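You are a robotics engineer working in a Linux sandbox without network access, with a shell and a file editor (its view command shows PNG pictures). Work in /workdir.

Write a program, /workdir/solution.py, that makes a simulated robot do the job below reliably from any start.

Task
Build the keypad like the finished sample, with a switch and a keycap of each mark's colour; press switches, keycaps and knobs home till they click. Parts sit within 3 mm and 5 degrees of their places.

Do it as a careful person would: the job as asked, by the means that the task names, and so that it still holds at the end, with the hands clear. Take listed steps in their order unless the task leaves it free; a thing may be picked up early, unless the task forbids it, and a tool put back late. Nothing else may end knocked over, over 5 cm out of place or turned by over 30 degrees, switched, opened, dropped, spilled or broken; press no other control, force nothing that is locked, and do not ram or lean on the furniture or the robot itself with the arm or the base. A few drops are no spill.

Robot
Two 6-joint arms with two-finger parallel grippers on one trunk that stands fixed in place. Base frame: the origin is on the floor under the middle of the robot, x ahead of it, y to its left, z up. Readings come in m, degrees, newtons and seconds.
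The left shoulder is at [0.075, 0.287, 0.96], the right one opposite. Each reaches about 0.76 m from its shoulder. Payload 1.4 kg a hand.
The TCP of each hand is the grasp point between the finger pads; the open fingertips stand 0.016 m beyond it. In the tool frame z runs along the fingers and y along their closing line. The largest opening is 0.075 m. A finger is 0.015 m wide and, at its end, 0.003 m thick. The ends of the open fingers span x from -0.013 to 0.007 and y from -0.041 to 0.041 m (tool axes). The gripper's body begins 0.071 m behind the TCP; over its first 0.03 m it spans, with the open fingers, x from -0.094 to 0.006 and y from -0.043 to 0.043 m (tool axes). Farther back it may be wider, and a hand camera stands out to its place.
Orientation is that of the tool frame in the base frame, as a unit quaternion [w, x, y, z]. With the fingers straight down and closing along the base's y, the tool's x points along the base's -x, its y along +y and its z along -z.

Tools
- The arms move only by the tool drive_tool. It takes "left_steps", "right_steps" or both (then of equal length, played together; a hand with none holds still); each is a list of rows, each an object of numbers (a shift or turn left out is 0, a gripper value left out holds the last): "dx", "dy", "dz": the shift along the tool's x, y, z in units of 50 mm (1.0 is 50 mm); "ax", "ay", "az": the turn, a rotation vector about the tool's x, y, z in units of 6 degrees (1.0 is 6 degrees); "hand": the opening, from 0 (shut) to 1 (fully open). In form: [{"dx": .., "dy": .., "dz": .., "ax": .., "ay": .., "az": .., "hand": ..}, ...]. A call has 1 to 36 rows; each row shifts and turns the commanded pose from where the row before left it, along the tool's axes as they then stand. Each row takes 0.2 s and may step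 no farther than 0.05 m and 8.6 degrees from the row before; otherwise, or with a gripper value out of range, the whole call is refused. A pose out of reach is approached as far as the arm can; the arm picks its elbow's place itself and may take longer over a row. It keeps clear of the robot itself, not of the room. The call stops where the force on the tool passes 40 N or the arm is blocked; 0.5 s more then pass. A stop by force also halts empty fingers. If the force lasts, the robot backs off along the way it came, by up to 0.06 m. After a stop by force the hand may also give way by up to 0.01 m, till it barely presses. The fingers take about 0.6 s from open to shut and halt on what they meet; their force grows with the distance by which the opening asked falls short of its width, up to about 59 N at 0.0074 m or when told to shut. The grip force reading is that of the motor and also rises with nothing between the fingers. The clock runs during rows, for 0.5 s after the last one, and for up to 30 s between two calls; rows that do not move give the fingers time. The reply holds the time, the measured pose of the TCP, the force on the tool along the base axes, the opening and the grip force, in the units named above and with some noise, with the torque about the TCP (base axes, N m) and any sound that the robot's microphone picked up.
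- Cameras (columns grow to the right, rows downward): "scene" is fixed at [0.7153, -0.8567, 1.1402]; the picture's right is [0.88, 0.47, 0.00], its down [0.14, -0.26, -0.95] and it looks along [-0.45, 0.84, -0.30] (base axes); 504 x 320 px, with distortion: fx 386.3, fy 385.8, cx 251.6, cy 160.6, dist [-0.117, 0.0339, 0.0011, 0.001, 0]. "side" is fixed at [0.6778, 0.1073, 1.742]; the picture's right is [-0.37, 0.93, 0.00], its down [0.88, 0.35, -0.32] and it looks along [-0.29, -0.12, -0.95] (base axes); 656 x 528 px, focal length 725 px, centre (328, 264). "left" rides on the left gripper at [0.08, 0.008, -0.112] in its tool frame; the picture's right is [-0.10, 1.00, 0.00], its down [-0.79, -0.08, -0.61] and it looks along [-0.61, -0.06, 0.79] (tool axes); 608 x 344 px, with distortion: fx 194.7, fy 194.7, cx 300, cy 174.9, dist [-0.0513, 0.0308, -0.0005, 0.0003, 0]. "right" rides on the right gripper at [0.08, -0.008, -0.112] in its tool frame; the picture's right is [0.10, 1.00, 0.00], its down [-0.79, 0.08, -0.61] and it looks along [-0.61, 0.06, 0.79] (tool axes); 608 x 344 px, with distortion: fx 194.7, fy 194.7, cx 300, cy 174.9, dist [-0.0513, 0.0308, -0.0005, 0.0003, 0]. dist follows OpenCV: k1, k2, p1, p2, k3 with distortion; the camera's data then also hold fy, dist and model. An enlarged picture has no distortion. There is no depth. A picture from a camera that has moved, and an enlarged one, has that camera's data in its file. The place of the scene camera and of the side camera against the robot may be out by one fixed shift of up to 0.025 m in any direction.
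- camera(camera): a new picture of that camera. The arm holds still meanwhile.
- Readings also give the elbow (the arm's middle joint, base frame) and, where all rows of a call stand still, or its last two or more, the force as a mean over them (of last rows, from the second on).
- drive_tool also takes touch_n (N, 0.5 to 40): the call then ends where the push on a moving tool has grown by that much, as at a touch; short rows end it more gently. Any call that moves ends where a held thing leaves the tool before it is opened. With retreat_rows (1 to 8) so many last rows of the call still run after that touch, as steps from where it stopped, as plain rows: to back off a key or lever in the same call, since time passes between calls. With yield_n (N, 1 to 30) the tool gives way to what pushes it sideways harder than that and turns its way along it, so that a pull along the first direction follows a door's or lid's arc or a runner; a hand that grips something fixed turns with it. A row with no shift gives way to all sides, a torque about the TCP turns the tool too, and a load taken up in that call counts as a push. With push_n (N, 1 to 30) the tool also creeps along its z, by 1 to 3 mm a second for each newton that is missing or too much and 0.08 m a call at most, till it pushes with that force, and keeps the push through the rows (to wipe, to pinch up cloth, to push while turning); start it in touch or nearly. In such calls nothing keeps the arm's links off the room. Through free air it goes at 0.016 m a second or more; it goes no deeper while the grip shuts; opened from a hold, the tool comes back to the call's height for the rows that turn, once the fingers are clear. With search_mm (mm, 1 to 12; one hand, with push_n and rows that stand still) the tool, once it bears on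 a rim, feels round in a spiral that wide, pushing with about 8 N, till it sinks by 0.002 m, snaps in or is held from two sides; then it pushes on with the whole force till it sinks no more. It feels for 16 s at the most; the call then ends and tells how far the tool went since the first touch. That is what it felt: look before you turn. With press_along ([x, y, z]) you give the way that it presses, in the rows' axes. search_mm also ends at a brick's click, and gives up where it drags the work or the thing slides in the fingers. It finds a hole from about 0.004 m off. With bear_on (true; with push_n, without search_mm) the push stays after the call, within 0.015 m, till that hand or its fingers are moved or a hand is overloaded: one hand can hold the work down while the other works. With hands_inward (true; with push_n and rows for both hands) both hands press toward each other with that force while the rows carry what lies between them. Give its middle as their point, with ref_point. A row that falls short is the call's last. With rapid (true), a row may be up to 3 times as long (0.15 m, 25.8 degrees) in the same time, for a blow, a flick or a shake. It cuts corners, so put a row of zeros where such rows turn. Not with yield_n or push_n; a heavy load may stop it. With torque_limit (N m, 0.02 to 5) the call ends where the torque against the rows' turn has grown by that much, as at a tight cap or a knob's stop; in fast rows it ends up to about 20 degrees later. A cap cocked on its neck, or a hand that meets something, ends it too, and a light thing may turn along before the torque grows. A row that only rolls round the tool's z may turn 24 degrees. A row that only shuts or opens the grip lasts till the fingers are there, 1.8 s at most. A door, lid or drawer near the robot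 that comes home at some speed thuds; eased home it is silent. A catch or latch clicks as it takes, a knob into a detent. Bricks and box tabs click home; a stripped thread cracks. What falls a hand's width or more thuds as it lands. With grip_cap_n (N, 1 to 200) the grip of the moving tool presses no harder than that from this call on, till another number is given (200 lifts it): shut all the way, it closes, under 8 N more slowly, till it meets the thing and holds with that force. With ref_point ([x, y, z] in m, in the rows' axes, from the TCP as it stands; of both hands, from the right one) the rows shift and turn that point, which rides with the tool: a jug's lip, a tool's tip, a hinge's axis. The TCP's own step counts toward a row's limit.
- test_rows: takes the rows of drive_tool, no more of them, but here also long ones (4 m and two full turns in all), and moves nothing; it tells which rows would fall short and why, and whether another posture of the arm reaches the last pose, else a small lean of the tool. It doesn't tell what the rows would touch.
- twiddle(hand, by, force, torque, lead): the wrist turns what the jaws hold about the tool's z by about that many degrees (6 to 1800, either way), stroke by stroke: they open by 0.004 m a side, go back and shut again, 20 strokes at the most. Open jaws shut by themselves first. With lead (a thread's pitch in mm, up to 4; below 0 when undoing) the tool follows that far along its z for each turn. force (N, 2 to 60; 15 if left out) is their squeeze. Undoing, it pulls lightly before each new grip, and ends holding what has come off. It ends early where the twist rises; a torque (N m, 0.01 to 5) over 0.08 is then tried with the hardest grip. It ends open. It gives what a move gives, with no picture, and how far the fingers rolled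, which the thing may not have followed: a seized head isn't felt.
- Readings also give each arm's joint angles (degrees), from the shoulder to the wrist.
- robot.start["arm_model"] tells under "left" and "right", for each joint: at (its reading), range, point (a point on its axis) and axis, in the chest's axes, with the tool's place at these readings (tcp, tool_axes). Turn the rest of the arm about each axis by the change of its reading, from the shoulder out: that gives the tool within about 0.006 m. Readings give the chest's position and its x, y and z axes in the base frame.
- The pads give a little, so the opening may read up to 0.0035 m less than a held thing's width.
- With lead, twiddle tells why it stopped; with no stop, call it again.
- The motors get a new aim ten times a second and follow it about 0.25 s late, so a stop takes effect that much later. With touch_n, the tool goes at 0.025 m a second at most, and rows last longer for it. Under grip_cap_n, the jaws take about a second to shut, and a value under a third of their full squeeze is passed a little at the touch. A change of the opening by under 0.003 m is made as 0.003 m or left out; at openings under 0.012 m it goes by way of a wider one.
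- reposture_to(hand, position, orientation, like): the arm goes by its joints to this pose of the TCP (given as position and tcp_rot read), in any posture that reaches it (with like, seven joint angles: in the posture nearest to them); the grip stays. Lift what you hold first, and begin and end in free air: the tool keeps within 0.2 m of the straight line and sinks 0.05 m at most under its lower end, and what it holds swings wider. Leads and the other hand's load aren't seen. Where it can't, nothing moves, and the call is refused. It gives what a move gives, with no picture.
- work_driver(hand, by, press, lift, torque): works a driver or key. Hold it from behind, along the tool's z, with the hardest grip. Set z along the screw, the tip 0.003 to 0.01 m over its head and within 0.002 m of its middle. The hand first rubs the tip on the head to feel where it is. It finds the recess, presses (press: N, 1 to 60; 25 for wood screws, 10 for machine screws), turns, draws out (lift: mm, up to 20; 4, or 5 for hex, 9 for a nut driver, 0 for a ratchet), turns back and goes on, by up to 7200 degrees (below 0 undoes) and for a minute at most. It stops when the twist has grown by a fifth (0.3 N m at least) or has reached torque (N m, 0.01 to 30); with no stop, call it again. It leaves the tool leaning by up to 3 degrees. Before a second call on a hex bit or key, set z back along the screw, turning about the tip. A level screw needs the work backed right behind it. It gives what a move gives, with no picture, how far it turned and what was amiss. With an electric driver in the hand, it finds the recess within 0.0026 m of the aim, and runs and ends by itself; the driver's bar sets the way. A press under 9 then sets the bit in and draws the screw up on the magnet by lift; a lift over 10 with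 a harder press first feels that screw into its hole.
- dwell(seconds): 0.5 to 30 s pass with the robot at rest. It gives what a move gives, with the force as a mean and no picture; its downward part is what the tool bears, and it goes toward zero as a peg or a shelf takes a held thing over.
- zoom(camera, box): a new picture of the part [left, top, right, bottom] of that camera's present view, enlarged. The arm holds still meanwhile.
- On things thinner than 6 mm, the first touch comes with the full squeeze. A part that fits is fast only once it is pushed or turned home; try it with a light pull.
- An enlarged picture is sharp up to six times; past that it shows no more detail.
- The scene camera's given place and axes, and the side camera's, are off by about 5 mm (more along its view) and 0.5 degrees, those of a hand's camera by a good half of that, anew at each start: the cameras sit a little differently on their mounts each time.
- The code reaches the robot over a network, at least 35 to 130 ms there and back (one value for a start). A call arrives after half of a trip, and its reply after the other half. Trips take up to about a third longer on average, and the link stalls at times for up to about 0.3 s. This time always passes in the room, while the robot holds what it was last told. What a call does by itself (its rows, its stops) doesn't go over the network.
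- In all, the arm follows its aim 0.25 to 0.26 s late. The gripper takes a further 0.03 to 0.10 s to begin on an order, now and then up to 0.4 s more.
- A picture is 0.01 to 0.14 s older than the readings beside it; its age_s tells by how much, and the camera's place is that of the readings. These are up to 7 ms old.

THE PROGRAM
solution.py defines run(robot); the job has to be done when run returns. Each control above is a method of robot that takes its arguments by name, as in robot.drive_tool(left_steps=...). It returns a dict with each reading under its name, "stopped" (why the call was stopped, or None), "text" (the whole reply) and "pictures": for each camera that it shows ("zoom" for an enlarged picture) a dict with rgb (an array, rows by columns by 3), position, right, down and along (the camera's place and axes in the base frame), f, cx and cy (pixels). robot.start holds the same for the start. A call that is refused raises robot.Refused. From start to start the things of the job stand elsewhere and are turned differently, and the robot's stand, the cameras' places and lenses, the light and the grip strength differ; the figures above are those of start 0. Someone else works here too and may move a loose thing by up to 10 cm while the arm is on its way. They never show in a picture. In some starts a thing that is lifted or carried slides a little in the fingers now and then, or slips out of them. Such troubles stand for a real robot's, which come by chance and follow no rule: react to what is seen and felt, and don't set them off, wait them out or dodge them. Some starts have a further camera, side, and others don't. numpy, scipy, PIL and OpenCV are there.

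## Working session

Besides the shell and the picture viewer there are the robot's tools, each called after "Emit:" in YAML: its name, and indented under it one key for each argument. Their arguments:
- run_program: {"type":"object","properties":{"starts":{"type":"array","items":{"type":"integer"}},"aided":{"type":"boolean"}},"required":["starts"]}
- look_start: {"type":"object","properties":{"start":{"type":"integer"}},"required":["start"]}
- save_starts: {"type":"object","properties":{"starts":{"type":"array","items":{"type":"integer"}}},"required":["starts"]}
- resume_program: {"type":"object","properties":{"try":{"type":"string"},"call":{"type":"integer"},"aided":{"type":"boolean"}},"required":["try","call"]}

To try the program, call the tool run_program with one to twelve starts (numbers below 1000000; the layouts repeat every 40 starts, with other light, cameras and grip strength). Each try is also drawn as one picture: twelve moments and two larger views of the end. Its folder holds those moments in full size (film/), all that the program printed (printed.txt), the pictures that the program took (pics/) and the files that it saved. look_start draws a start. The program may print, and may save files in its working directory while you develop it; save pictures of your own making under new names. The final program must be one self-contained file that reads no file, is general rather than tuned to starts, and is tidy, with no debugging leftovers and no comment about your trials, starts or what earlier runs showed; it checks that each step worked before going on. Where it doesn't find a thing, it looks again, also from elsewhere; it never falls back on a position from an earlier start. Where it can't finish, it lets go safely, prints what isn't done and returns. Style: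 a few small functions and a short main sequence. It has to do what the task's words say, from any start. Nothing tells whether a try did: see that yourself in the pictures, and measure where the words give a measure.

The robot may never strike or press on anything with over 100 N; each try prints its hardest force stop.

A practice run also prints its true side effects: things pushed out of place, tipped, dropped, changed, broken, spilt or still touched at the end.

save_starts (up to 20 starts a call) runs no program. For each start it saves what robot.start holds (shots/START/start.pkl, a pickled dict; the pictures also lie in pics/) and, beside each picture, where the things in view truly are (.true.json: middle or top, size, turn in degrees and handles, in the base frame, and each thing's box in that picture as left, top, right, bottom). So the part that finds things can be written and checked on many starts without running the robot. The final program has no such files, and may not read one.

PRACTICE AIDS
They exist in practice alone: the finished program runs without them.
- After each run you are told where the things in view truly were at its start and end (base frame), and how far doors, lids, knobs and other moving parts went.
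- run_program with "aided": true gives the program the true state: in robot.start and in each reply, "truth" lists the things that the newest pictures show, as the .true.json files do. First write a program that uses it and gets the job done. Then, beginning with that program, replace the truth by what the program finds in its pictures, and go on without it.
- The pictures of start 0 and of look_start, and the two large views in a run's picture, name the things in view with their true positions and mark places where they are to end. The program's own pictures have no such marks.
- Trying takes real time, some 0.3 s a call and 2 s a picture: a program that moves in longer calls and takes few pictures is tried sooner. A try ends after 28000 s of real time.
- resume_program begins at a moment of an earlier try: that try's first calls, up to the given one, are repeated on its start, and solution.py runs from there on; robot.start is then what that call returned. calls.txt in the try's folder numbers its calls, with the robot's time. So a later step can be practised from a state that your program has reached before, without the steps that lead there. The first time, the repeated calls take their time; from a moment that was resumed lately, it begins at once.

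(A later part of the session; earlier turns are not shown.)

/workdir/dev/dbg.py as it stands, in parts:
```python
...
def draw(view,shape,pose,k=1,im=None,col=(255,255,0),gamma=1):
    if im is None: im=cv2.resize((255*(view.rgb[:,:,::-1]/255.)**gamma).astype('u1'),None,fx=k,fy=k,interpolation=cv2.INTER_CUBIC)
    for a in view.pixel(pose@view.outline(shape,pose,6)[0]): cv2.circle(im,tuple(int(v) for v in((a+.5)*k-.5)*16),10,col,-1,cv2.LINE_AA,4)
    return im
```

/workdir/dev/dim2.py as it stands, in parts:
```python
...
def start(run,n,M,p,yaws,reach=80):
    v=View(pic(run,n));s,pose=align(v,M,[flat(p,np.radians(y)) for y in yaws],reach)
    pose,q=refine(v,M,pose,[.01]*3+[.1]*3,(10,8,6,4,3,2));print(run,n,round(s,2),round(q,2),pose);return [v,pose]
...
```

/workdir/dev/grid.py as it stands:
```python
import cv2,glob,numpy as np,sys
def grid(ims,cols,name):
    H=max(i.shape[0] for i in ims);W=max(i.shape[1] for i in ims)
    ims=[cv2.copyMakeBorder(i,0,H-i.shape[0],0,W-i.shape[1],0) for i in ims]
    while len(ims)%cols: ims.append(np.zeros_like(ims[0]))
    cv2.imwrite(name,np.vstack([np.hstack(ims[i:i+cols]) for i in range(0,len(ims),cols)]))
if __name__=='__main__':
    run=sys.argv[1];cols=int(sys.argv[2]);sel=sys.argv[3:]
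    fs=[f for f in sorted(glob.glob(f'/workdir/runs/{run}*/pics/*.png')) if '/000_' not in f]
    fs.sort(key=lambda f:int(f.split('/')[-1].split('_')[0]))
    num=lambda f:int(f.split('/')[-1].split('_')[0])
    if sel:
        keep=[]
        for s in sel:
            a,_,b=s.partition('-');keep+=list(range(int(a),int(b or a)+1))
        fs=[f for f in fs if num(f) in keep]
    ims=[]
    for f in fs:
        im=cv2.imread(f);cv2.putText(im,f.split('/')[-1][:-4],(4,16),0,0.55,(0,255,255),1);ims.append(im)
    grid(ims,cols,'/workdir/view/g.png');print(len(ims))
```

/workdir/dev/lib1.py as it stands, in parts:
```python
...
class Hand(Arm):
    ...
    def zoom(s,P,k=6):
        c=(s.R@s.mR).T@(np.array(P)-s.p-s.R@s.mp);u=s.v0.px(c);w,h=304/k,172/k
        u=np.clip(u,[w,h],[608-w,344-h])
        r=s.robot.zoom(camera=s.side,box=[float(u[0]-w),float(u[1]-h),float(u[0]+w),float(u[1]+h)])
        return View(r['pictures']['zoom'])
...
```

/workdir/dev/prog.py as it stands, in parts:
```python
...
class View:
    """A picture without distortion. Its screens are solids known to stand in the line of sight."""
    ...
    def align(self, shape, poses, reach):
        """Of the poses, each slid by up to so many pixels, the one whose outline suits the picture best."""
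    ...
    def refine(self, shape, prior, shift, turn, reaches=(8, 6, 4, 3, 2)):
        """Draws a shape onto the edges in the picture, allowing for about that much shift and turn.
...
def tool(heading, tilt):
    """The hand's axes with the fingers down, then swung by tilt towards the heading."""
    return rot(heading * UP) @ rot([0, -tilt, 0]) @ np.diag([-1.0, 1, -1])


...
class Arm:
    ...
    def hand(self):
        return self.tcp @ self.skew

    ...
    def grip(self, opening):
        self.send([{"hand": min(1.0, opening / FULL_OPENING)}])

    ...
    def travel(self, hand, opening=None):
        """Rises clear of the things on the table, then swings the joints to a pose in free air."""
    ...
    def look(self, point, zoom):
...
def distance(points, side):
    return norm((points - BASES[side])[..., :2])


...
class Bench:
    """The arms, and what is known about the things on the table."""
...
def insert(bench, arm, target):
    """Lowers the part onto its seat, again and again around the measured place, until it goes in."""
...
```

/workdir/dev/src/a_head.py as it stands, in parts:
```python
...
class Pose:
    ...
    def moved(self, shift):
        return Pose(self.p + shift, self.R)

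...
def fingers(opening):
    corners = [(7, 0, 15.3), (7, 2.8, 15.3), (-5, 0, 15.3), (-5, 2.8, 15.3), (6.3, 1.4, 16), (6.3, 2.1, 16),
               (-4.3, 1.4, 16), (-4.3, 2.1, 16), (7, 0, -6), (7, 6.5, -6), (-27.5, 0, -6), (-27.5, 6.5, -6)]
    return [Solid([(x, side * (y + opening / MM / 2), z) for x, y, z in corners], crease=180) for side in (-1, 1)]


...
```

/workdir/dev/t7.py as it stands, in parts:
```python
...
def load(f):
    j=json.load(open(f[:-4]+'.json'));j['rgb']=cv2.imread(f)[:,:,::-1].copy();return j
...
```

```bash
cd /workdir/dev; cat show.py; python3 show.py 030_start2013 3 'v22[5-9]*' 'v23[01]*'
```

```text
import cv2,glob,sys,os
from grid import grid
d=sorted(glob.glob('/workdir/runs/*'))[-1] if sys.argv[1]=='-' else glob.glob(f'/workdir/runs/{sys.argv[1]}*')[0]
cols=int(sys.argv[2]);fs=[]
for p in sys.argv[3:]: fs+=[f for f in sorted(glob.glob(d+'/'+p)) if '/000_' not in f or '000' in p]
ims=[]
for f in fs:
    im=cv2.imread(f);k=min(1,608/im.shape[1],346/im.shape[0])*float(os.environ.get('K',1));im=cv2.resize(im,None,fx=k,fy=k,interpolation=cv2.INTER_AREA)
    cv2.putText(im,f.split('/')[-1][:-4],(4,16),0,0.55,(0,255,255),1);ims.append(im)
grid(ims,cols,'/workdir/view/g.png');print(d,len(ims))
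/workdir/runs/030_start2013 7
```

View /workdir/view/g.png

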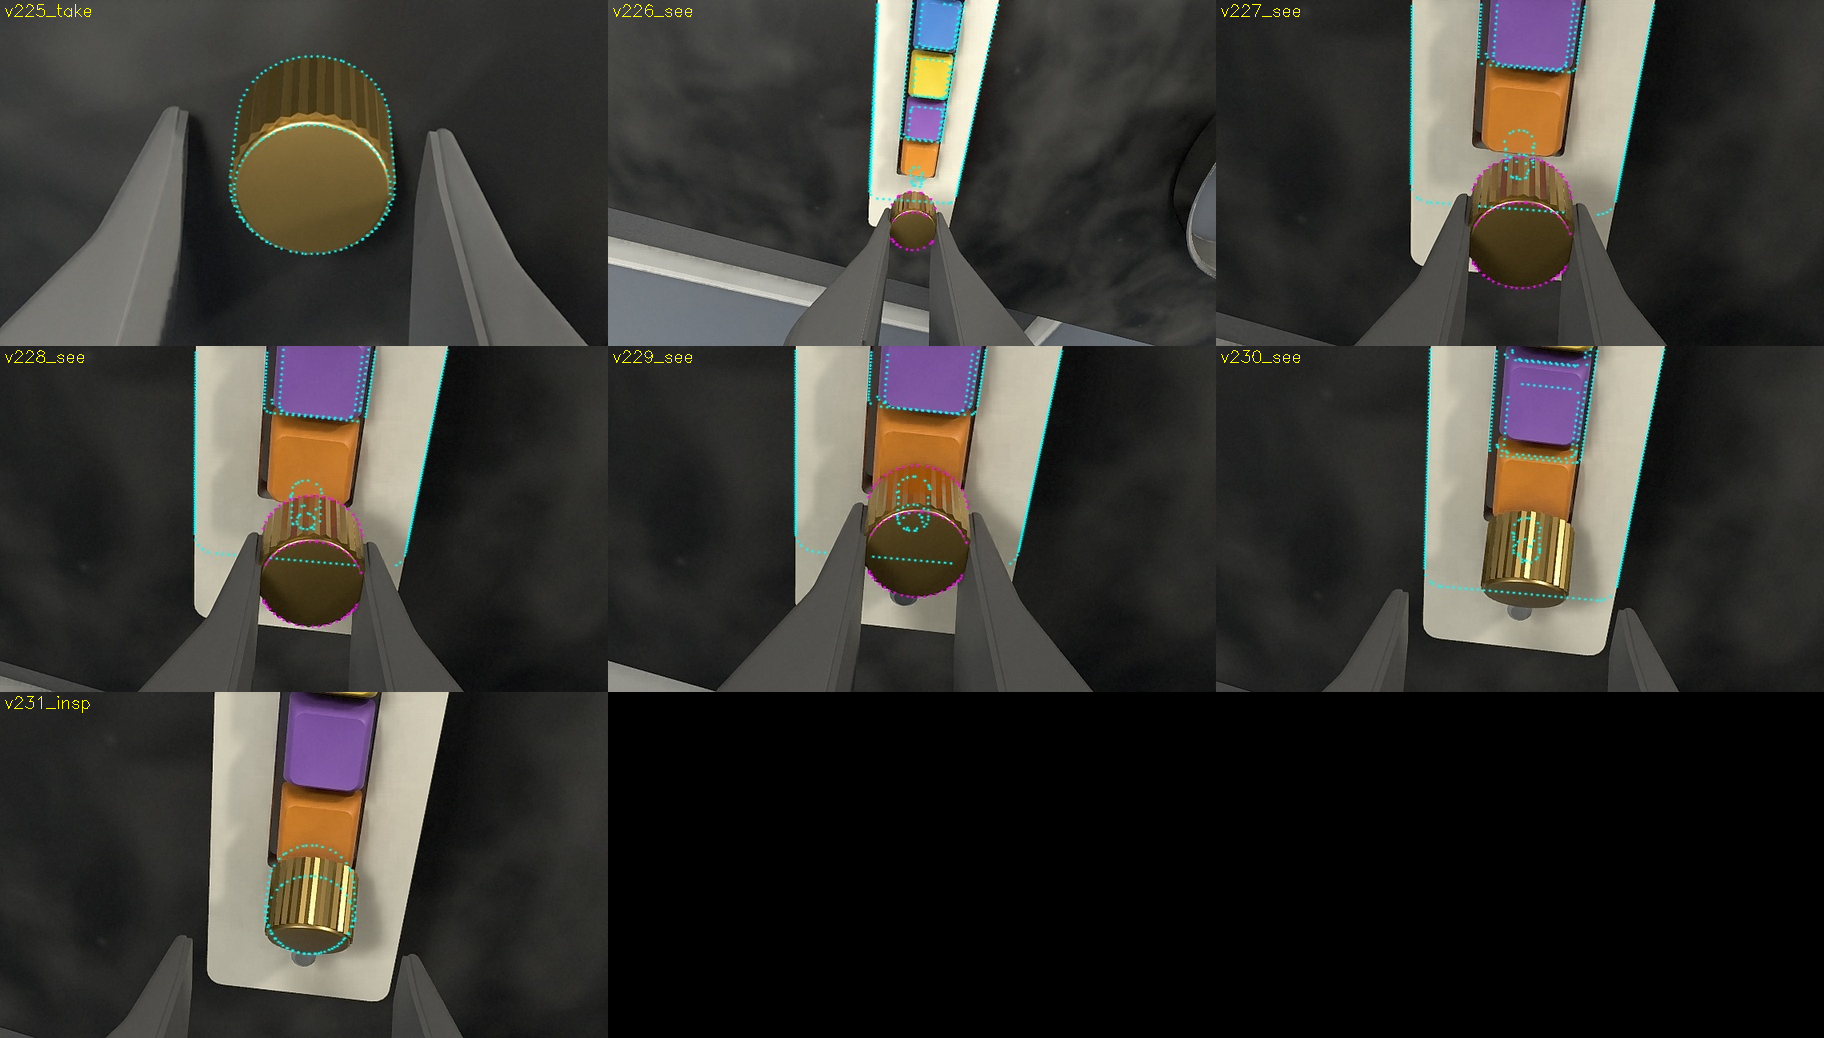

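```bash
cd /workdir/dev; grep -n "skew" ../runs/030_start20*/log.txt | cut -c1-200; python3 show.py 030_start2019 3 'v097*' 'v098*' 'v10[0148]*' 'v112*' 'v121*' 'v127*'
```

```text
../runs/030_start2004/log.txt:23:left skew <[0. 0. 0.] [-0.4  1.6 -0.5]> mount <[  79.4    7.3 -108.3] [-28.5 -31.3  91.7]>
../runs/030_start2004/log.txt:24:right skew <[0. 0. 0.] [-0.5  3.7  0.1]> mount <[  81.2   -5.1 -113.7] [-30.6 -27.8  81. ]>
../runs/030_start2005/log.txt:24:left skew <[0. 0. 0.] [ 3.3 -7.3 -0.3]> mount <[  80.    7. -108.] [-28.6 -31.3  91.7]>
../runs/030_start2005/log.txt:25:right skew <[0. 0. 0.] [-2.8  6.3 -0.1]> mount <[  81.2   -6.9 -111.7] [-30.5 -27.7  81.1]>
../runs/030_start2008/log.txt:24:left skew <[0. 0. 0.] [-1.1 -2.6  0.9]> mount <[  80.2    7.7 -109.5] [-28.5 -31.3  91.8]>
../runs/030_start2008/log.txt:25:right skew <[0. 0. 0.] [-0.9  0.9  0.2]> mount <[  77.6   -6.  -113.4] [-30.5 -27.7  81.2]>
../runs/030_start2013/log.txt:23:left skew <[0. 0. 0.] [-2.4  2.9  0.1]> mount <[  77.4    7.8 -106.4] [-28.5 -31.3  91.7]>
../runs/030_start2013/log.txt:24:right skew <[0. 0. 0.] [ 2.6  3.2 -0.6]> mount <[  81.4   -7.3 -110.9] [-30.6 -27.6  81. ]>
../runs/030_start2017/log.txt:23:left skew <[0. 0. 0.] [-0.5  1.3 -0.2]> mount <[  79.2    8.8 -111.8] [-28.5 -31.4  91.8]>
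../runs/030_start2017/log.txt:24:right skew <[0. 0. 0.] [-1.5 -1.1  0. ]> mount <[  81.4   -7.7 -108.6] [-30.5 -27.7  81.2]>
../runs/030_start2019/log.txt:33:left skew <[0. 0. 0.] [-1.1  4.9 -0.8]> mount <[  83.2    7.4 -112.3] [-28.4 -31.6  91.7]>
../runs/030_start2019/log.txt:34:right skew <[0. 0. 0.] [0. 0. 0.]> mount <[  85.8   -8.6 -114.6] [-30.6 -27.9  81.2]>
../runs/030_start2020/log.txt:24:left skew <[0. 0. 0.] [-1.8  2.3 -0.2]> mount <[  80.8    7.3 -111. ] [-28.4 -31.3  91.7]>
../runs/030_start2020/log.txt:25:right skew <[0. 0. 0.] [ 2.5  3.1 -0.7]> mount <[  76.8   -9.6 -109.1] [-30.5 -27.7  81. ]>
../runs/030_start2039/log.txt:23:left skew <[0. 0. 0.] [-1.9  0.6  0.2]> mount <[  80.3    7.3 -108.8] [-28.5 -31.3  91.7]>
../runs/030_start2039/log.txt:24:right skew <[0. 0. 0.] [ 1.3 -0.6 -0.2]> mount <[  84.4   -4.  -114.9] [-30.6 -27.7  81.1]>
/workdir/runs/030_start2019 9
```

View /workdir/view/g.png

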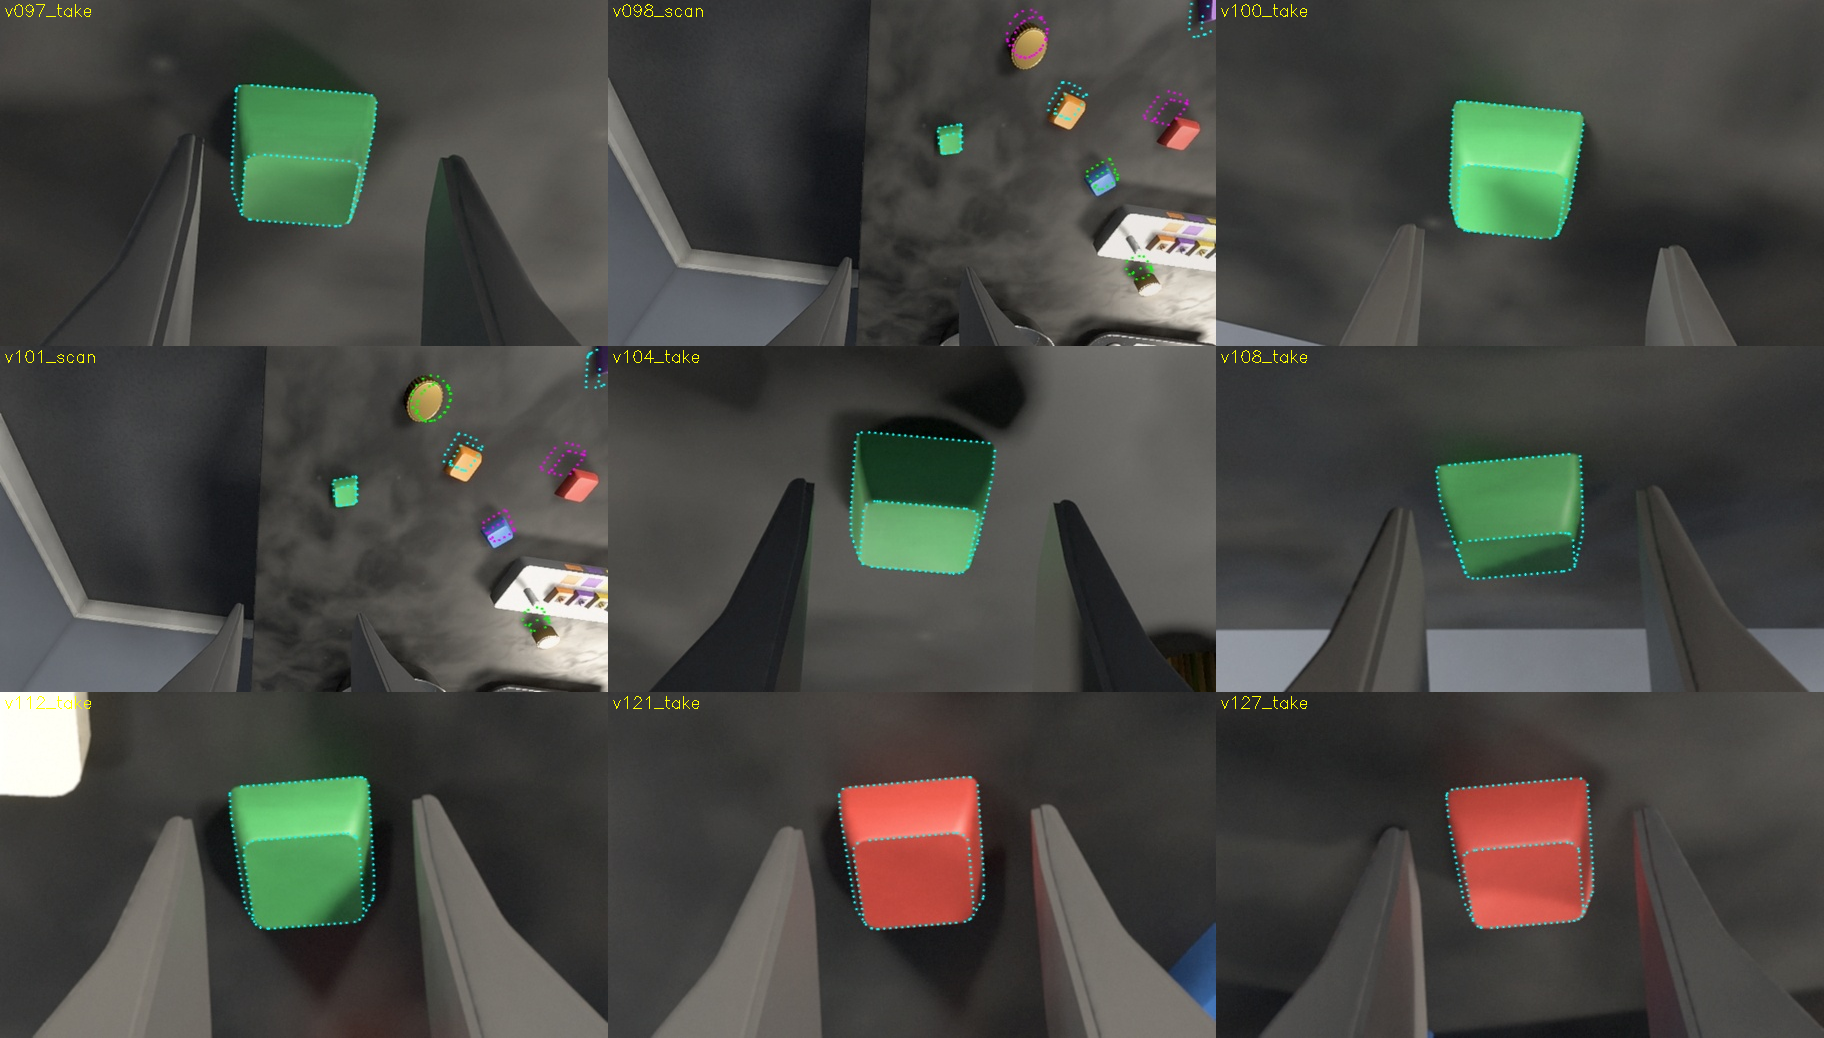

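```bash
cd /workdir/runs/030_start2019; ls | grep -v '^v[0-9]' ; sed -n '250,262p' calls.txt | cut -c1-400; ls pics | sed -n '90,100p'
```

```text
calls.txt
film
film.png
log.txt
pics
printed.txt
solution.py
st
250 477.8 s zoom
251 479.9 s drive_tool
252 482.6 s drive_tool
253 482.8 s zoom
254 485.9 s drive_tool
255 486.0 s zoom
256 489.1 s drive_tool
257 489.3 s zoom
258 490.4 s drive_tool
259 491.4 s drive_tool
260 493.3 s drive_tool
261 495.9 s drive_tool
262 496.1 s zoom
129_zoom.png
131_zoom.json
131_zoom.png
136_zoom.json
136_zoom.png
138_zoom.json
138_zoom.png
140_zoom.json
140_zoom.png
143_zoom.json
143_zoom.png
```

```bash
cd /workdir; cat > solution.py <<'EOF'
import cv2
def run(robot):
    print(robot.start['text'])
    r=robot.drive_tool(right_steps=[{'hand':0.0}])
    print(r['text'])
    robot.zoom(camera='right',box=[250,190,351,247])
    r=robot.drive_tool(right_steps=[{'dx':0.0}]*3)
    print(r['text'])
    robot.zoom(camera='right',box=[200,160,402,274])
EOF
```

```text
(no output)
```

Emit:
resume_program:
  try: "030_start2019"
  call: 257

```text
start 2019: the program ran to its end; ended at 492 s after 4 calls; force stops 0; side effects: none; picture: runs/031_start2019/film.png
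truly, at the start (base frame, m): keypad case middle [0.52, 0.12, 0.768], turned -90.0 degrees; keypad bezel middle [0.387, 0.187, 0.754], turned -95.0 degrees; green key switch middle [0.455, 0.118, 0.758], turned -176.0 degrees; green keycap middle [0.465, -0.135, 0.755], turned -75.0 degrees; red key switch middle [0.419, 0.451, 0.758], turned 33.0 degrees; red keycap middle [0.436, 0.028, 0.755], turned 177.0 degrees; blue key switch middle [0.451, 0.248, 0.758], turned 47.0 degrees; blue keycap middle [0.479, -0.005, 0.755], turned -128.0 degrees; yellow key switch middle [0.405, 0.352, 0.758], turned 91.0 degrees; yellow keycap middle [0.458, 0.193, 0.755], turned 134.0 degrees; purple key switch middle [0.37, 0.316, 0.758], turned 60.0 degrees; purple keycap middle [0.366, -0.005, 0.755], turned 129.0 degrees; orange key switch middle [0.582, 0.15, 0.758], turned 100.0 degrees; orange keycap middle [0.434, -0.058, 0.755], turned -102.0 degrees; brass knob middle [0.58, 0.11, 0.758], turned 72.0 degrees; brass knob middle [0.402, -0.103, 0.758], turned 52.0 degrees
truly, at the end (base frame, m): keypad case middle [0.52, 0.12, 0.768], turned -90.0 degrees; keypad bezel middle [0.387, 0.187, 0.754], turned -95.0 degrees; green key switch middle [0.52, 0.167, 0.769], turned 90.0 degrees; green keycap middle [0.465, -0.135, 0.755], turned -75.0 degrees; red key switch middle [0.52, 0.148, 0.769], turned -89.0 degrees; red keycap middle [0.436, 0.028, 0.755], turned 177.0 degrees; blue key switch middle [0.52, 0.129, 0.769], turned 0.0 degrees; blue keycap middle [0.479, -0.005, 0.755], turned -128.0 degrees; yellow key switch middle [0.52, 0.11, 0.769], turned 0.0 degrees; yellow keycap middle [0.458, 0.193, 0.755], turned 134.0 degrees; purple key switch middle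 [0.52, 0.091, 0.769], turned 0.0 degrees; purple keycap middle [0.366, -0.005, 0.755], turned 129.0 degrees; orange key switch middle [0.52, 0.072, 0.769], turned 0.0 degrees; orange keycap middle [0.434, -0.058, 0.755], turned -102.0 degrees; brass knob middle [0.58, 0.11, 0.758], turned 72.0 degrees; brass knob middle [0.402, -0.103, 0.758], turned 52.0 degrees
5.96 times; it has an f, cx and cy of its own
time_s: 490.3
left_position: [0.2723, 0.467, 0.9501]
left_tcp_rot: [0.037, 0.011, 0.999, 0.023]
left_ft_force: [1.0, -0.3, 0.0]
left_mean force: [0.88, -0.25, 0.19]
left_torque: [0.05, 0.01, -0.02]
left_width: 0.04
left_grasp_force: 0.0
left_joint angles: [-33.0, 3.0, 0.0, 107.8, 64.2, 89.9, -34.4]
left_elbow: [0.0881, 0.318, 1.2238]
right_position: [0.4525, -0.1329, 0.7789]
right_tcp_rot: [0.195, -0.112, 0.974, 0.036]
right_ft_force: [-0.8, -0.3, -0.4]
right_mean force: [-1.87, -0.35, 0.93]
right_torque: [-0.02, 0.0, 0.0]
right_width: 0.0
right_grasp_force: 38.5
right_joint angles: [23.0, 36.1, 0.0, 105.9, 15.3, 92.3, 9.4]
right_elbow: [0.2211, -0.231, 1.1731]
right joints allow a turn about the tool's z of: [110.0, -130.0]
chest position: [-0.0002, -0.0001, 0.9601]
chest axes: [[1.0, 0.0, 0.0], [0.0, 1.0, 0.0], [0.0, 0.0, 1.0]]
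time_s: 491.7
left_position: [0.2723, 0.467, 0.9501]
left_tcp_rot: [0.037, 0.011, 0.999, 0.023]
left_ft_force: [0.9, 0.2, 0.6]
left_mean force: [0.79, -0.15, -0.17]
left_torque: [-0.01, 0.0, 0.02]
left_width: 0.04
left_grasp_force: 0.0
left_joint angles: [-33.0, 3.0, 0.0, 107.8, 64.2, 89.9, -34.4]
left_elbow: [0.0881, 0.318, 1.2238]
right_position: [0.4525, -0.1329, 0.7788]
right_tcp_rot: [0.195, -0.112, 0.974, 0.036]
right_ft_force: [-1.6, -0.7, 0.8]
right_mean force: [-0.79, -0.24, 0.74]
right_torque: [-0.02, 0.01, -0.01]
right_width: 0.0
right_grasp_force: 37.8
right_joint angles: [23.0, 36.1, 0.0, 105.9, 15.3, 92.3, 9.4]
right_elbow: [0.2221, -0.2309, 1.173]
right joints allow a turn about the tool's z of: [110.0, -130.0]
chest position: [-0.0002, -0.0001, 0.9601]
chest axes: [[1.0, 0.0, 0.0], [0.0, 1.0, 0.0], [0.0, 0.0, 1.0]]
```

```bash
cd /workdir/dev; ls ../runs/031*/pics | tail; python3 show.py 031_start2019 3 'pics/*zoom.png'
```

```text
298_zoom.json
298_zoom.png
300_zoom.json
300_zoom.png
303_zoom.json
303_zoom.png
/workdir/runs/031_start2019 3
```

View /workdir/view/g.png

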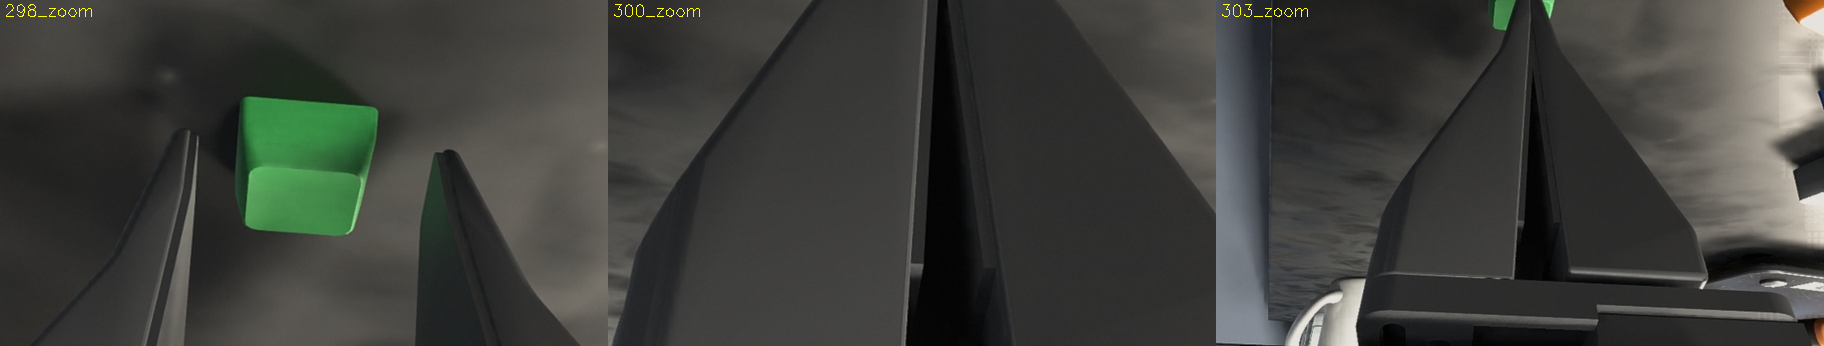

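```bash
cd /workdir/dev; cat dbg.py; cat > t9.py <<'EOF'
import sys,glob,json,numpy as np,cv2,prog as P
from dbg import draw
from grid import grid
np.set_printoptions(precision=1,suppress=True)
d=glob.glob('/workdir/runs/'+sys.argv[1]+'*')[0]
ims=[]
for f in sorted(glob.glob(d+'/pics/*zoom.json'))[:16]:
    j=json.load(open(f))
    if j['f']<900: continue
    j['rgb']=cv2.imread(f[:-4]+'png')[:,:,::-1].copy()
    side='left' if j['position'][1]>0 else 'right'
    s=json.load(open(d+f'/pics/000_{side}.json'))
    print({k:v for k,v in j.items() if k!='rgb'} if not ims else '')
    mount=P.Pose([.08,.008 if side=='left' else -.008,-.112],P.rot(np.array([-28.5,-31.3,91.7] if side=='left' else [-30.55,-27.75,81.1])*P.DEG))
    view=P.View(j,mount);shape=P.fingers(0.05);hand=P.Pose()
    guesses=[hand.moved((hand.p-view.pose.p)*k) for k in np.linspace(-0.06,0.06,17)]
    pose,q=view.refine(shape,view.align(shape,guesses,60),0.003,0.05*P.DEG,(4,3,2))
    print(f[-13:],side,pose.p*1000,round(q,2))
    im=draw(view,shape,pose,gamma=.6);ims.append(im)
grid(ims,3,'/workdir/view/g.png')
EOF
python3 t9.py 030_start2019
```

```text
import cv2,numpy as np
def draw(view,shape,pose,k=1,im=None,col=(255,255,0),gamma=1):
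    if im is None: im=cv2.resize((255*(view.rgb[:,:,::-1]/255.)**gamma).astype('u1'),None,fx=k,fy=k,interpolation=cv2.INTER_CUBIC)
    for a in view.pixel(pose@view.outline(shape,pose,6)[0]): cv2.circle(im,tuple(int(v) for v in((a+.5)*k-.5)*16),10,col,-1,cv2.LINE_AA,4)
    return im
{'position': [0.342, 0.1201, 1.006], 'right': [0.0987, 0.9949, 0.0223], 'down': [0.5871, -0.0763, 0.8059], 'along': [0.8035, -0.0664, -0.5915], 'f': 1161.8, 'cx': 307.4, 'cy': 255.7, 'age_s': 0.037}
005_zoom.json left [-3.   1.1  0.8] 0.33

009_zoom.json left [-2.9  1.   0.2] 0.47

013_zoom.json left [-3.1  1.1  0.4] 0.39

017_zoom.json left [-3.   1.   0.4] 0.36

023_zoom.json right [-6.7  0.8  4.4] 0.35

027_zoom.json right [-6.4  0.8  4.4] 0.39

037_zoom.json left [-9.5 -7.8  2.2] 0.1

040_zoom.json left [-8.1 -8.1 -0.8] 0.06
```

View /workdir/view/g.png

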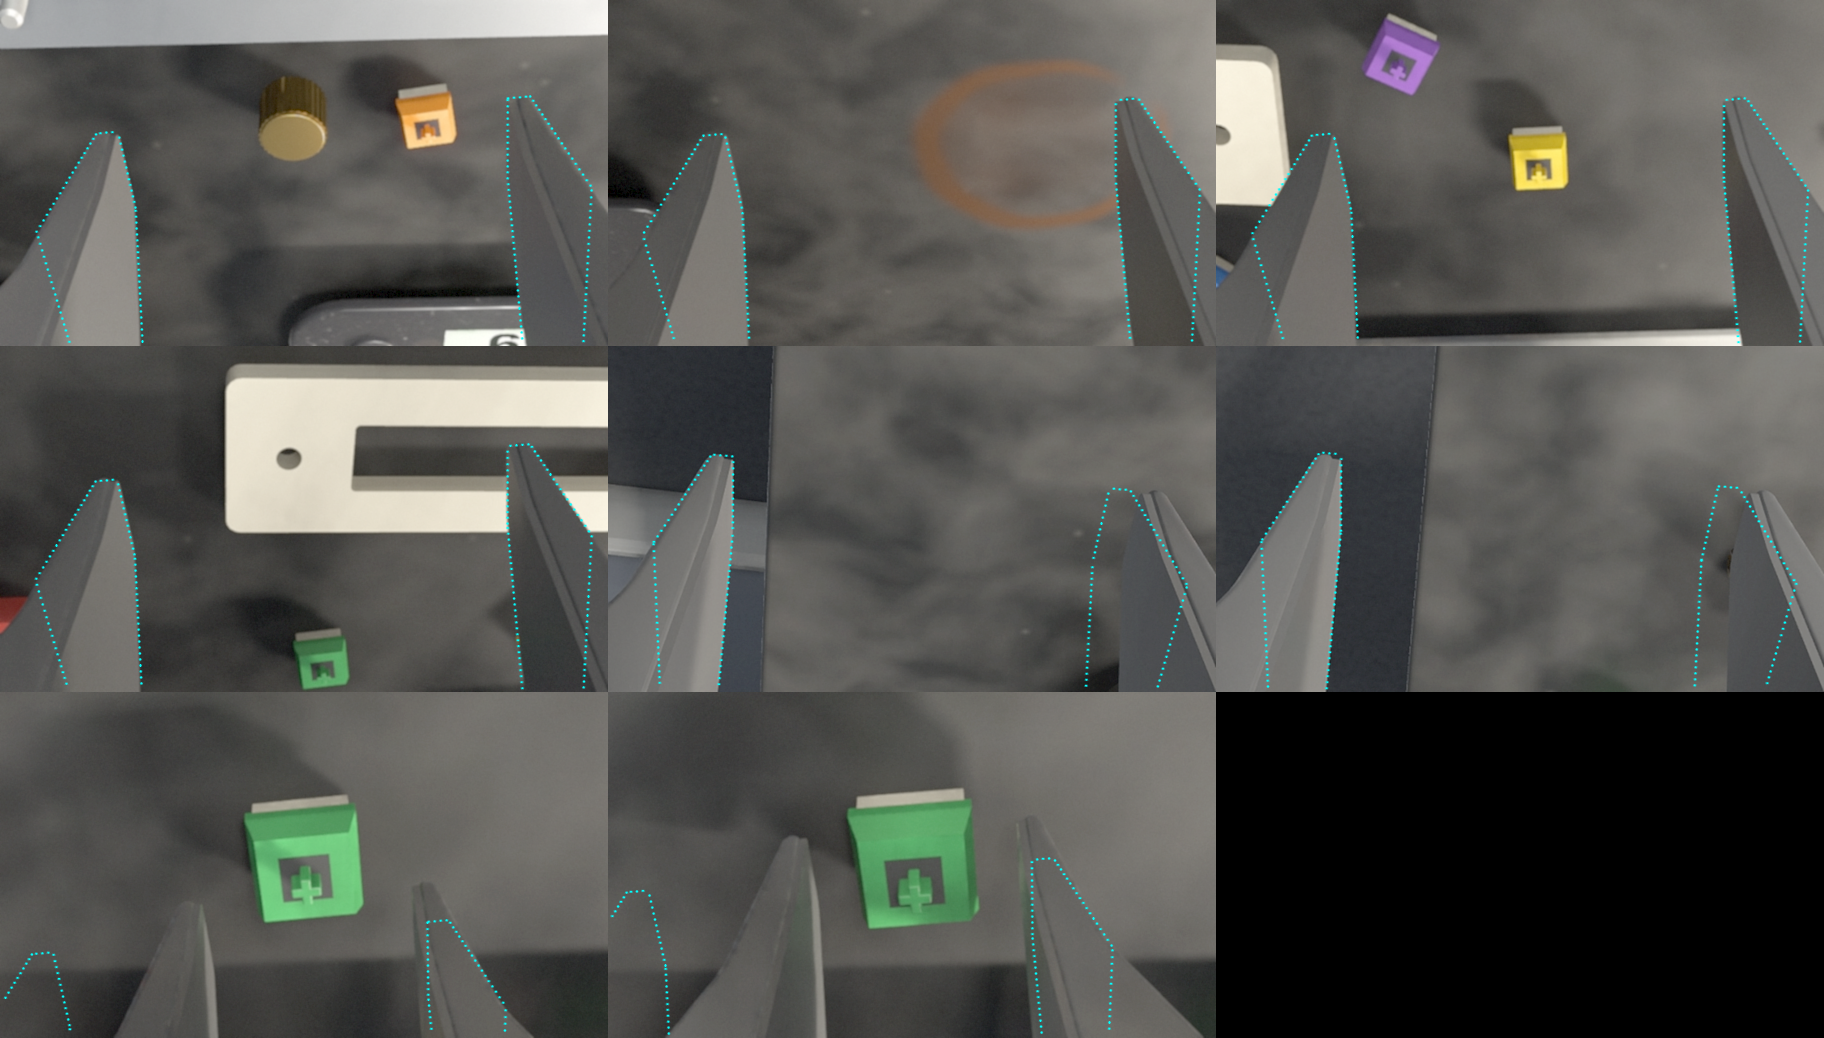

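```bash
cd /workdir/runs; grep -l "END" */log.txt | wc -l; grep -h "^!!" 02[5-9]*/log.txt 030*/log.txt | sed 's/!! [a-z]* //' | sort | uniq -c | sort -rn; grep -n "left the tool\|slipped\|SLID\|thud\|pop" 0*/log.txt | cut -c1-170 | head -60
```

```text
22
     17 keycap: the hand does not get round it
      9 !! case: the case is not to be seen
      8 knob: it is not where it was seen
      5 keycap: the fingers missed it
      4 keycap: it does not go in
      2 switch: it is not where it was seen
      2 knob: the hand does not get round it
      2 knob: it is not to be seen
      2 keycap: it is not where it was seen
      2 keycap: it is not to be seen
      2 bezel: the hand does not get round it
      2 !! case: the case is not where it was seen
      2 !! case: it slipped out of the fingers
      2 !! Not done: brass knob
      1 switch: it does not go in
      1 knob: it slipped out of the fingers
      1 knob: it is not in its seat
      1 knob: it does not go in
      1 keycap: the case is not where it was seen
      1 bezel: it is out of reach this way
      1 !! case: the hand does not get round it
      1 !! Not done: yellow keycap
      1 !! Not done: orange keycap
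024_start31/log.txt:411:  STOP stopped in row 11 (right hand): the held thing left the tool; the commanded pose is now the measured one
024_start31/log.txt:413:!! blue keycap: it slipped out of the fingers
024_start6/log.txt:246:  heard pop
024_start6/log.txt:284:  heard pop
025_start14/log.txt:41:  STOP stopped in row 4 (right hand): the held thing left the tool; the commanded pose is now the measured one
025_start14/log.txt:42:  heard thud
025_start14/log.txt:43:!! case: it slipped out of the fingers
025_start14/log.txt:60:END {'calls': 46, 'offaim': 1, 'relay': 3, 'stops': 1, 'setbacks': {'case: it slipped out of the fingers': 1}}
025_start31/log.txt:40:  STOP stopped in row 6 (right hand): the held thing left the tool; the commanded pose is now the measured one
025_start31/log.txt:41:!! case: it slipped out of the fingers
025_start31/log.txt:189:END {'calls': 188, 'relay': 3, 'stops': 1, 'setbacks': {'case: it slipped out of the fingers': 1, 'case: the case is not where it was seen': 1, 'c
029_start1059/log.txt:483:  STOP stopped in row 7 (left hand): the held thing left the tool; the commanded pose is now the measured one
029_start1059/log.txt:484:!! brass knob: it slipped out of the fingers
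029_start1059/log.txt:502:END {'calls': 529, 'poke': 3, 'relay': 3, 'setbacks': {'red keycap: the fingers missed it': 1, 'red keycap: it does not go in': 1, 'yellow keyca
030_start2004/log.txt:181:   SLID <[ 0.5 -0.3  1. ] [-0.2  0.5  0. ]>
030_start2005/log.txt:70:   SLID <[-0.7 -0.6 -4.6] [-1.1  0.9 -1.3]>
030_start2008/log.txt:182:   SLID <[3.7 0.3 2. ] [0.1 4.6 0.2]>
030_start2013/log.txt:240:   SLID <[ 1.5 -0.   1.1] [ 0.2  0.6 -0. ]>
030_start2017/log.txt:113:   SLID <[ 1.1 -0.1  0.4] [ 0.1  0.  -0.1]>
030_start2017/log.txt:166:   SLID <[ 0.7 -0.1  1.2] [-0.  -2.9 -0.1]>
030_start2019/log.txt:119:   SLID <[0.7 0.2 0.7] [0.1 1.2 0.1]>
030_start2019/log.txt:235:  STOP stopped in row 1 (left hand): the held thing left the tool; the commanded pose is now the measured one
030_start2019/log.txt:261:   SLID <[1.8 0.1 0.9] [-0.   0.5  0.4]>
030_start2019/log.txt:314:   SLID <[1.2 0.2 2.2] [0.  0.1 0.1]>
030_start2019/log.txt:372:   SLID <[0.2 0.1 0.4] [ 0.1  1.2 -0. ]>
030_start2020/log.txt:97:   SLID <[1.1 0.1 2.4] [0.1 1.7 0.1]>
030_start2020/log.txt:133:   SLID <[1.4 0.2 1. ] [ 0.2  0.4 -0.1]>
030_start2020/log.txt:166:   SLID <[ 1.   0.2 -0.1] [ 0.2  0.9 -0.1]>
030_start2020/log.txt:340:   SLID <[1.  0.  1.1] [ 0.2  0.  -0.1]>
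030_start2039/log.txt:111:   SLID <[0.8 0.  0.7] [ 0.1  0.4 -0.2]>
030_start2039/log.txt:137:   SLID <[0.7 0.1 1.2] [-0.   0.7 -0.1]>
```

```bash
cd /workdir/dev; cp -r src src_030; cat > ../solution.py <<'EOF'
import sys,pickle; sys.path.insert(0,'/workdir/dev')
import numpy as np,prog as P
def run(robot):
    b=P.Bench(robot);out=[]
    for side,x,y in (P.STATIONS[0],P.STATIONS[3],P.STATIONS[4],P.STATIONS[5]):
        arm=b.use(side)
        arm.travel(P.Pose((x,y,0.92),P.tool(0,max(0.0,P.distance(np.array([x,y,0]),side)-0.34)*3.0)),0.05)
        for o in (0.05,0.035,0.02):
            arm.grip(o)
            v=arm.look(arm.hand@[0,0,0.008],6)
            out.append(dict(side=side,opening=arm.opening,rgb=v.rgb,f=v.f,cx=v.centre[0]+.5,cy=v.centre[1]+.5,p=arm.mount.p,R=arm.mount.R))
    pickle.dump(out,open('fing.pkl','wb'))
EOF
```

```text
(no output)
```

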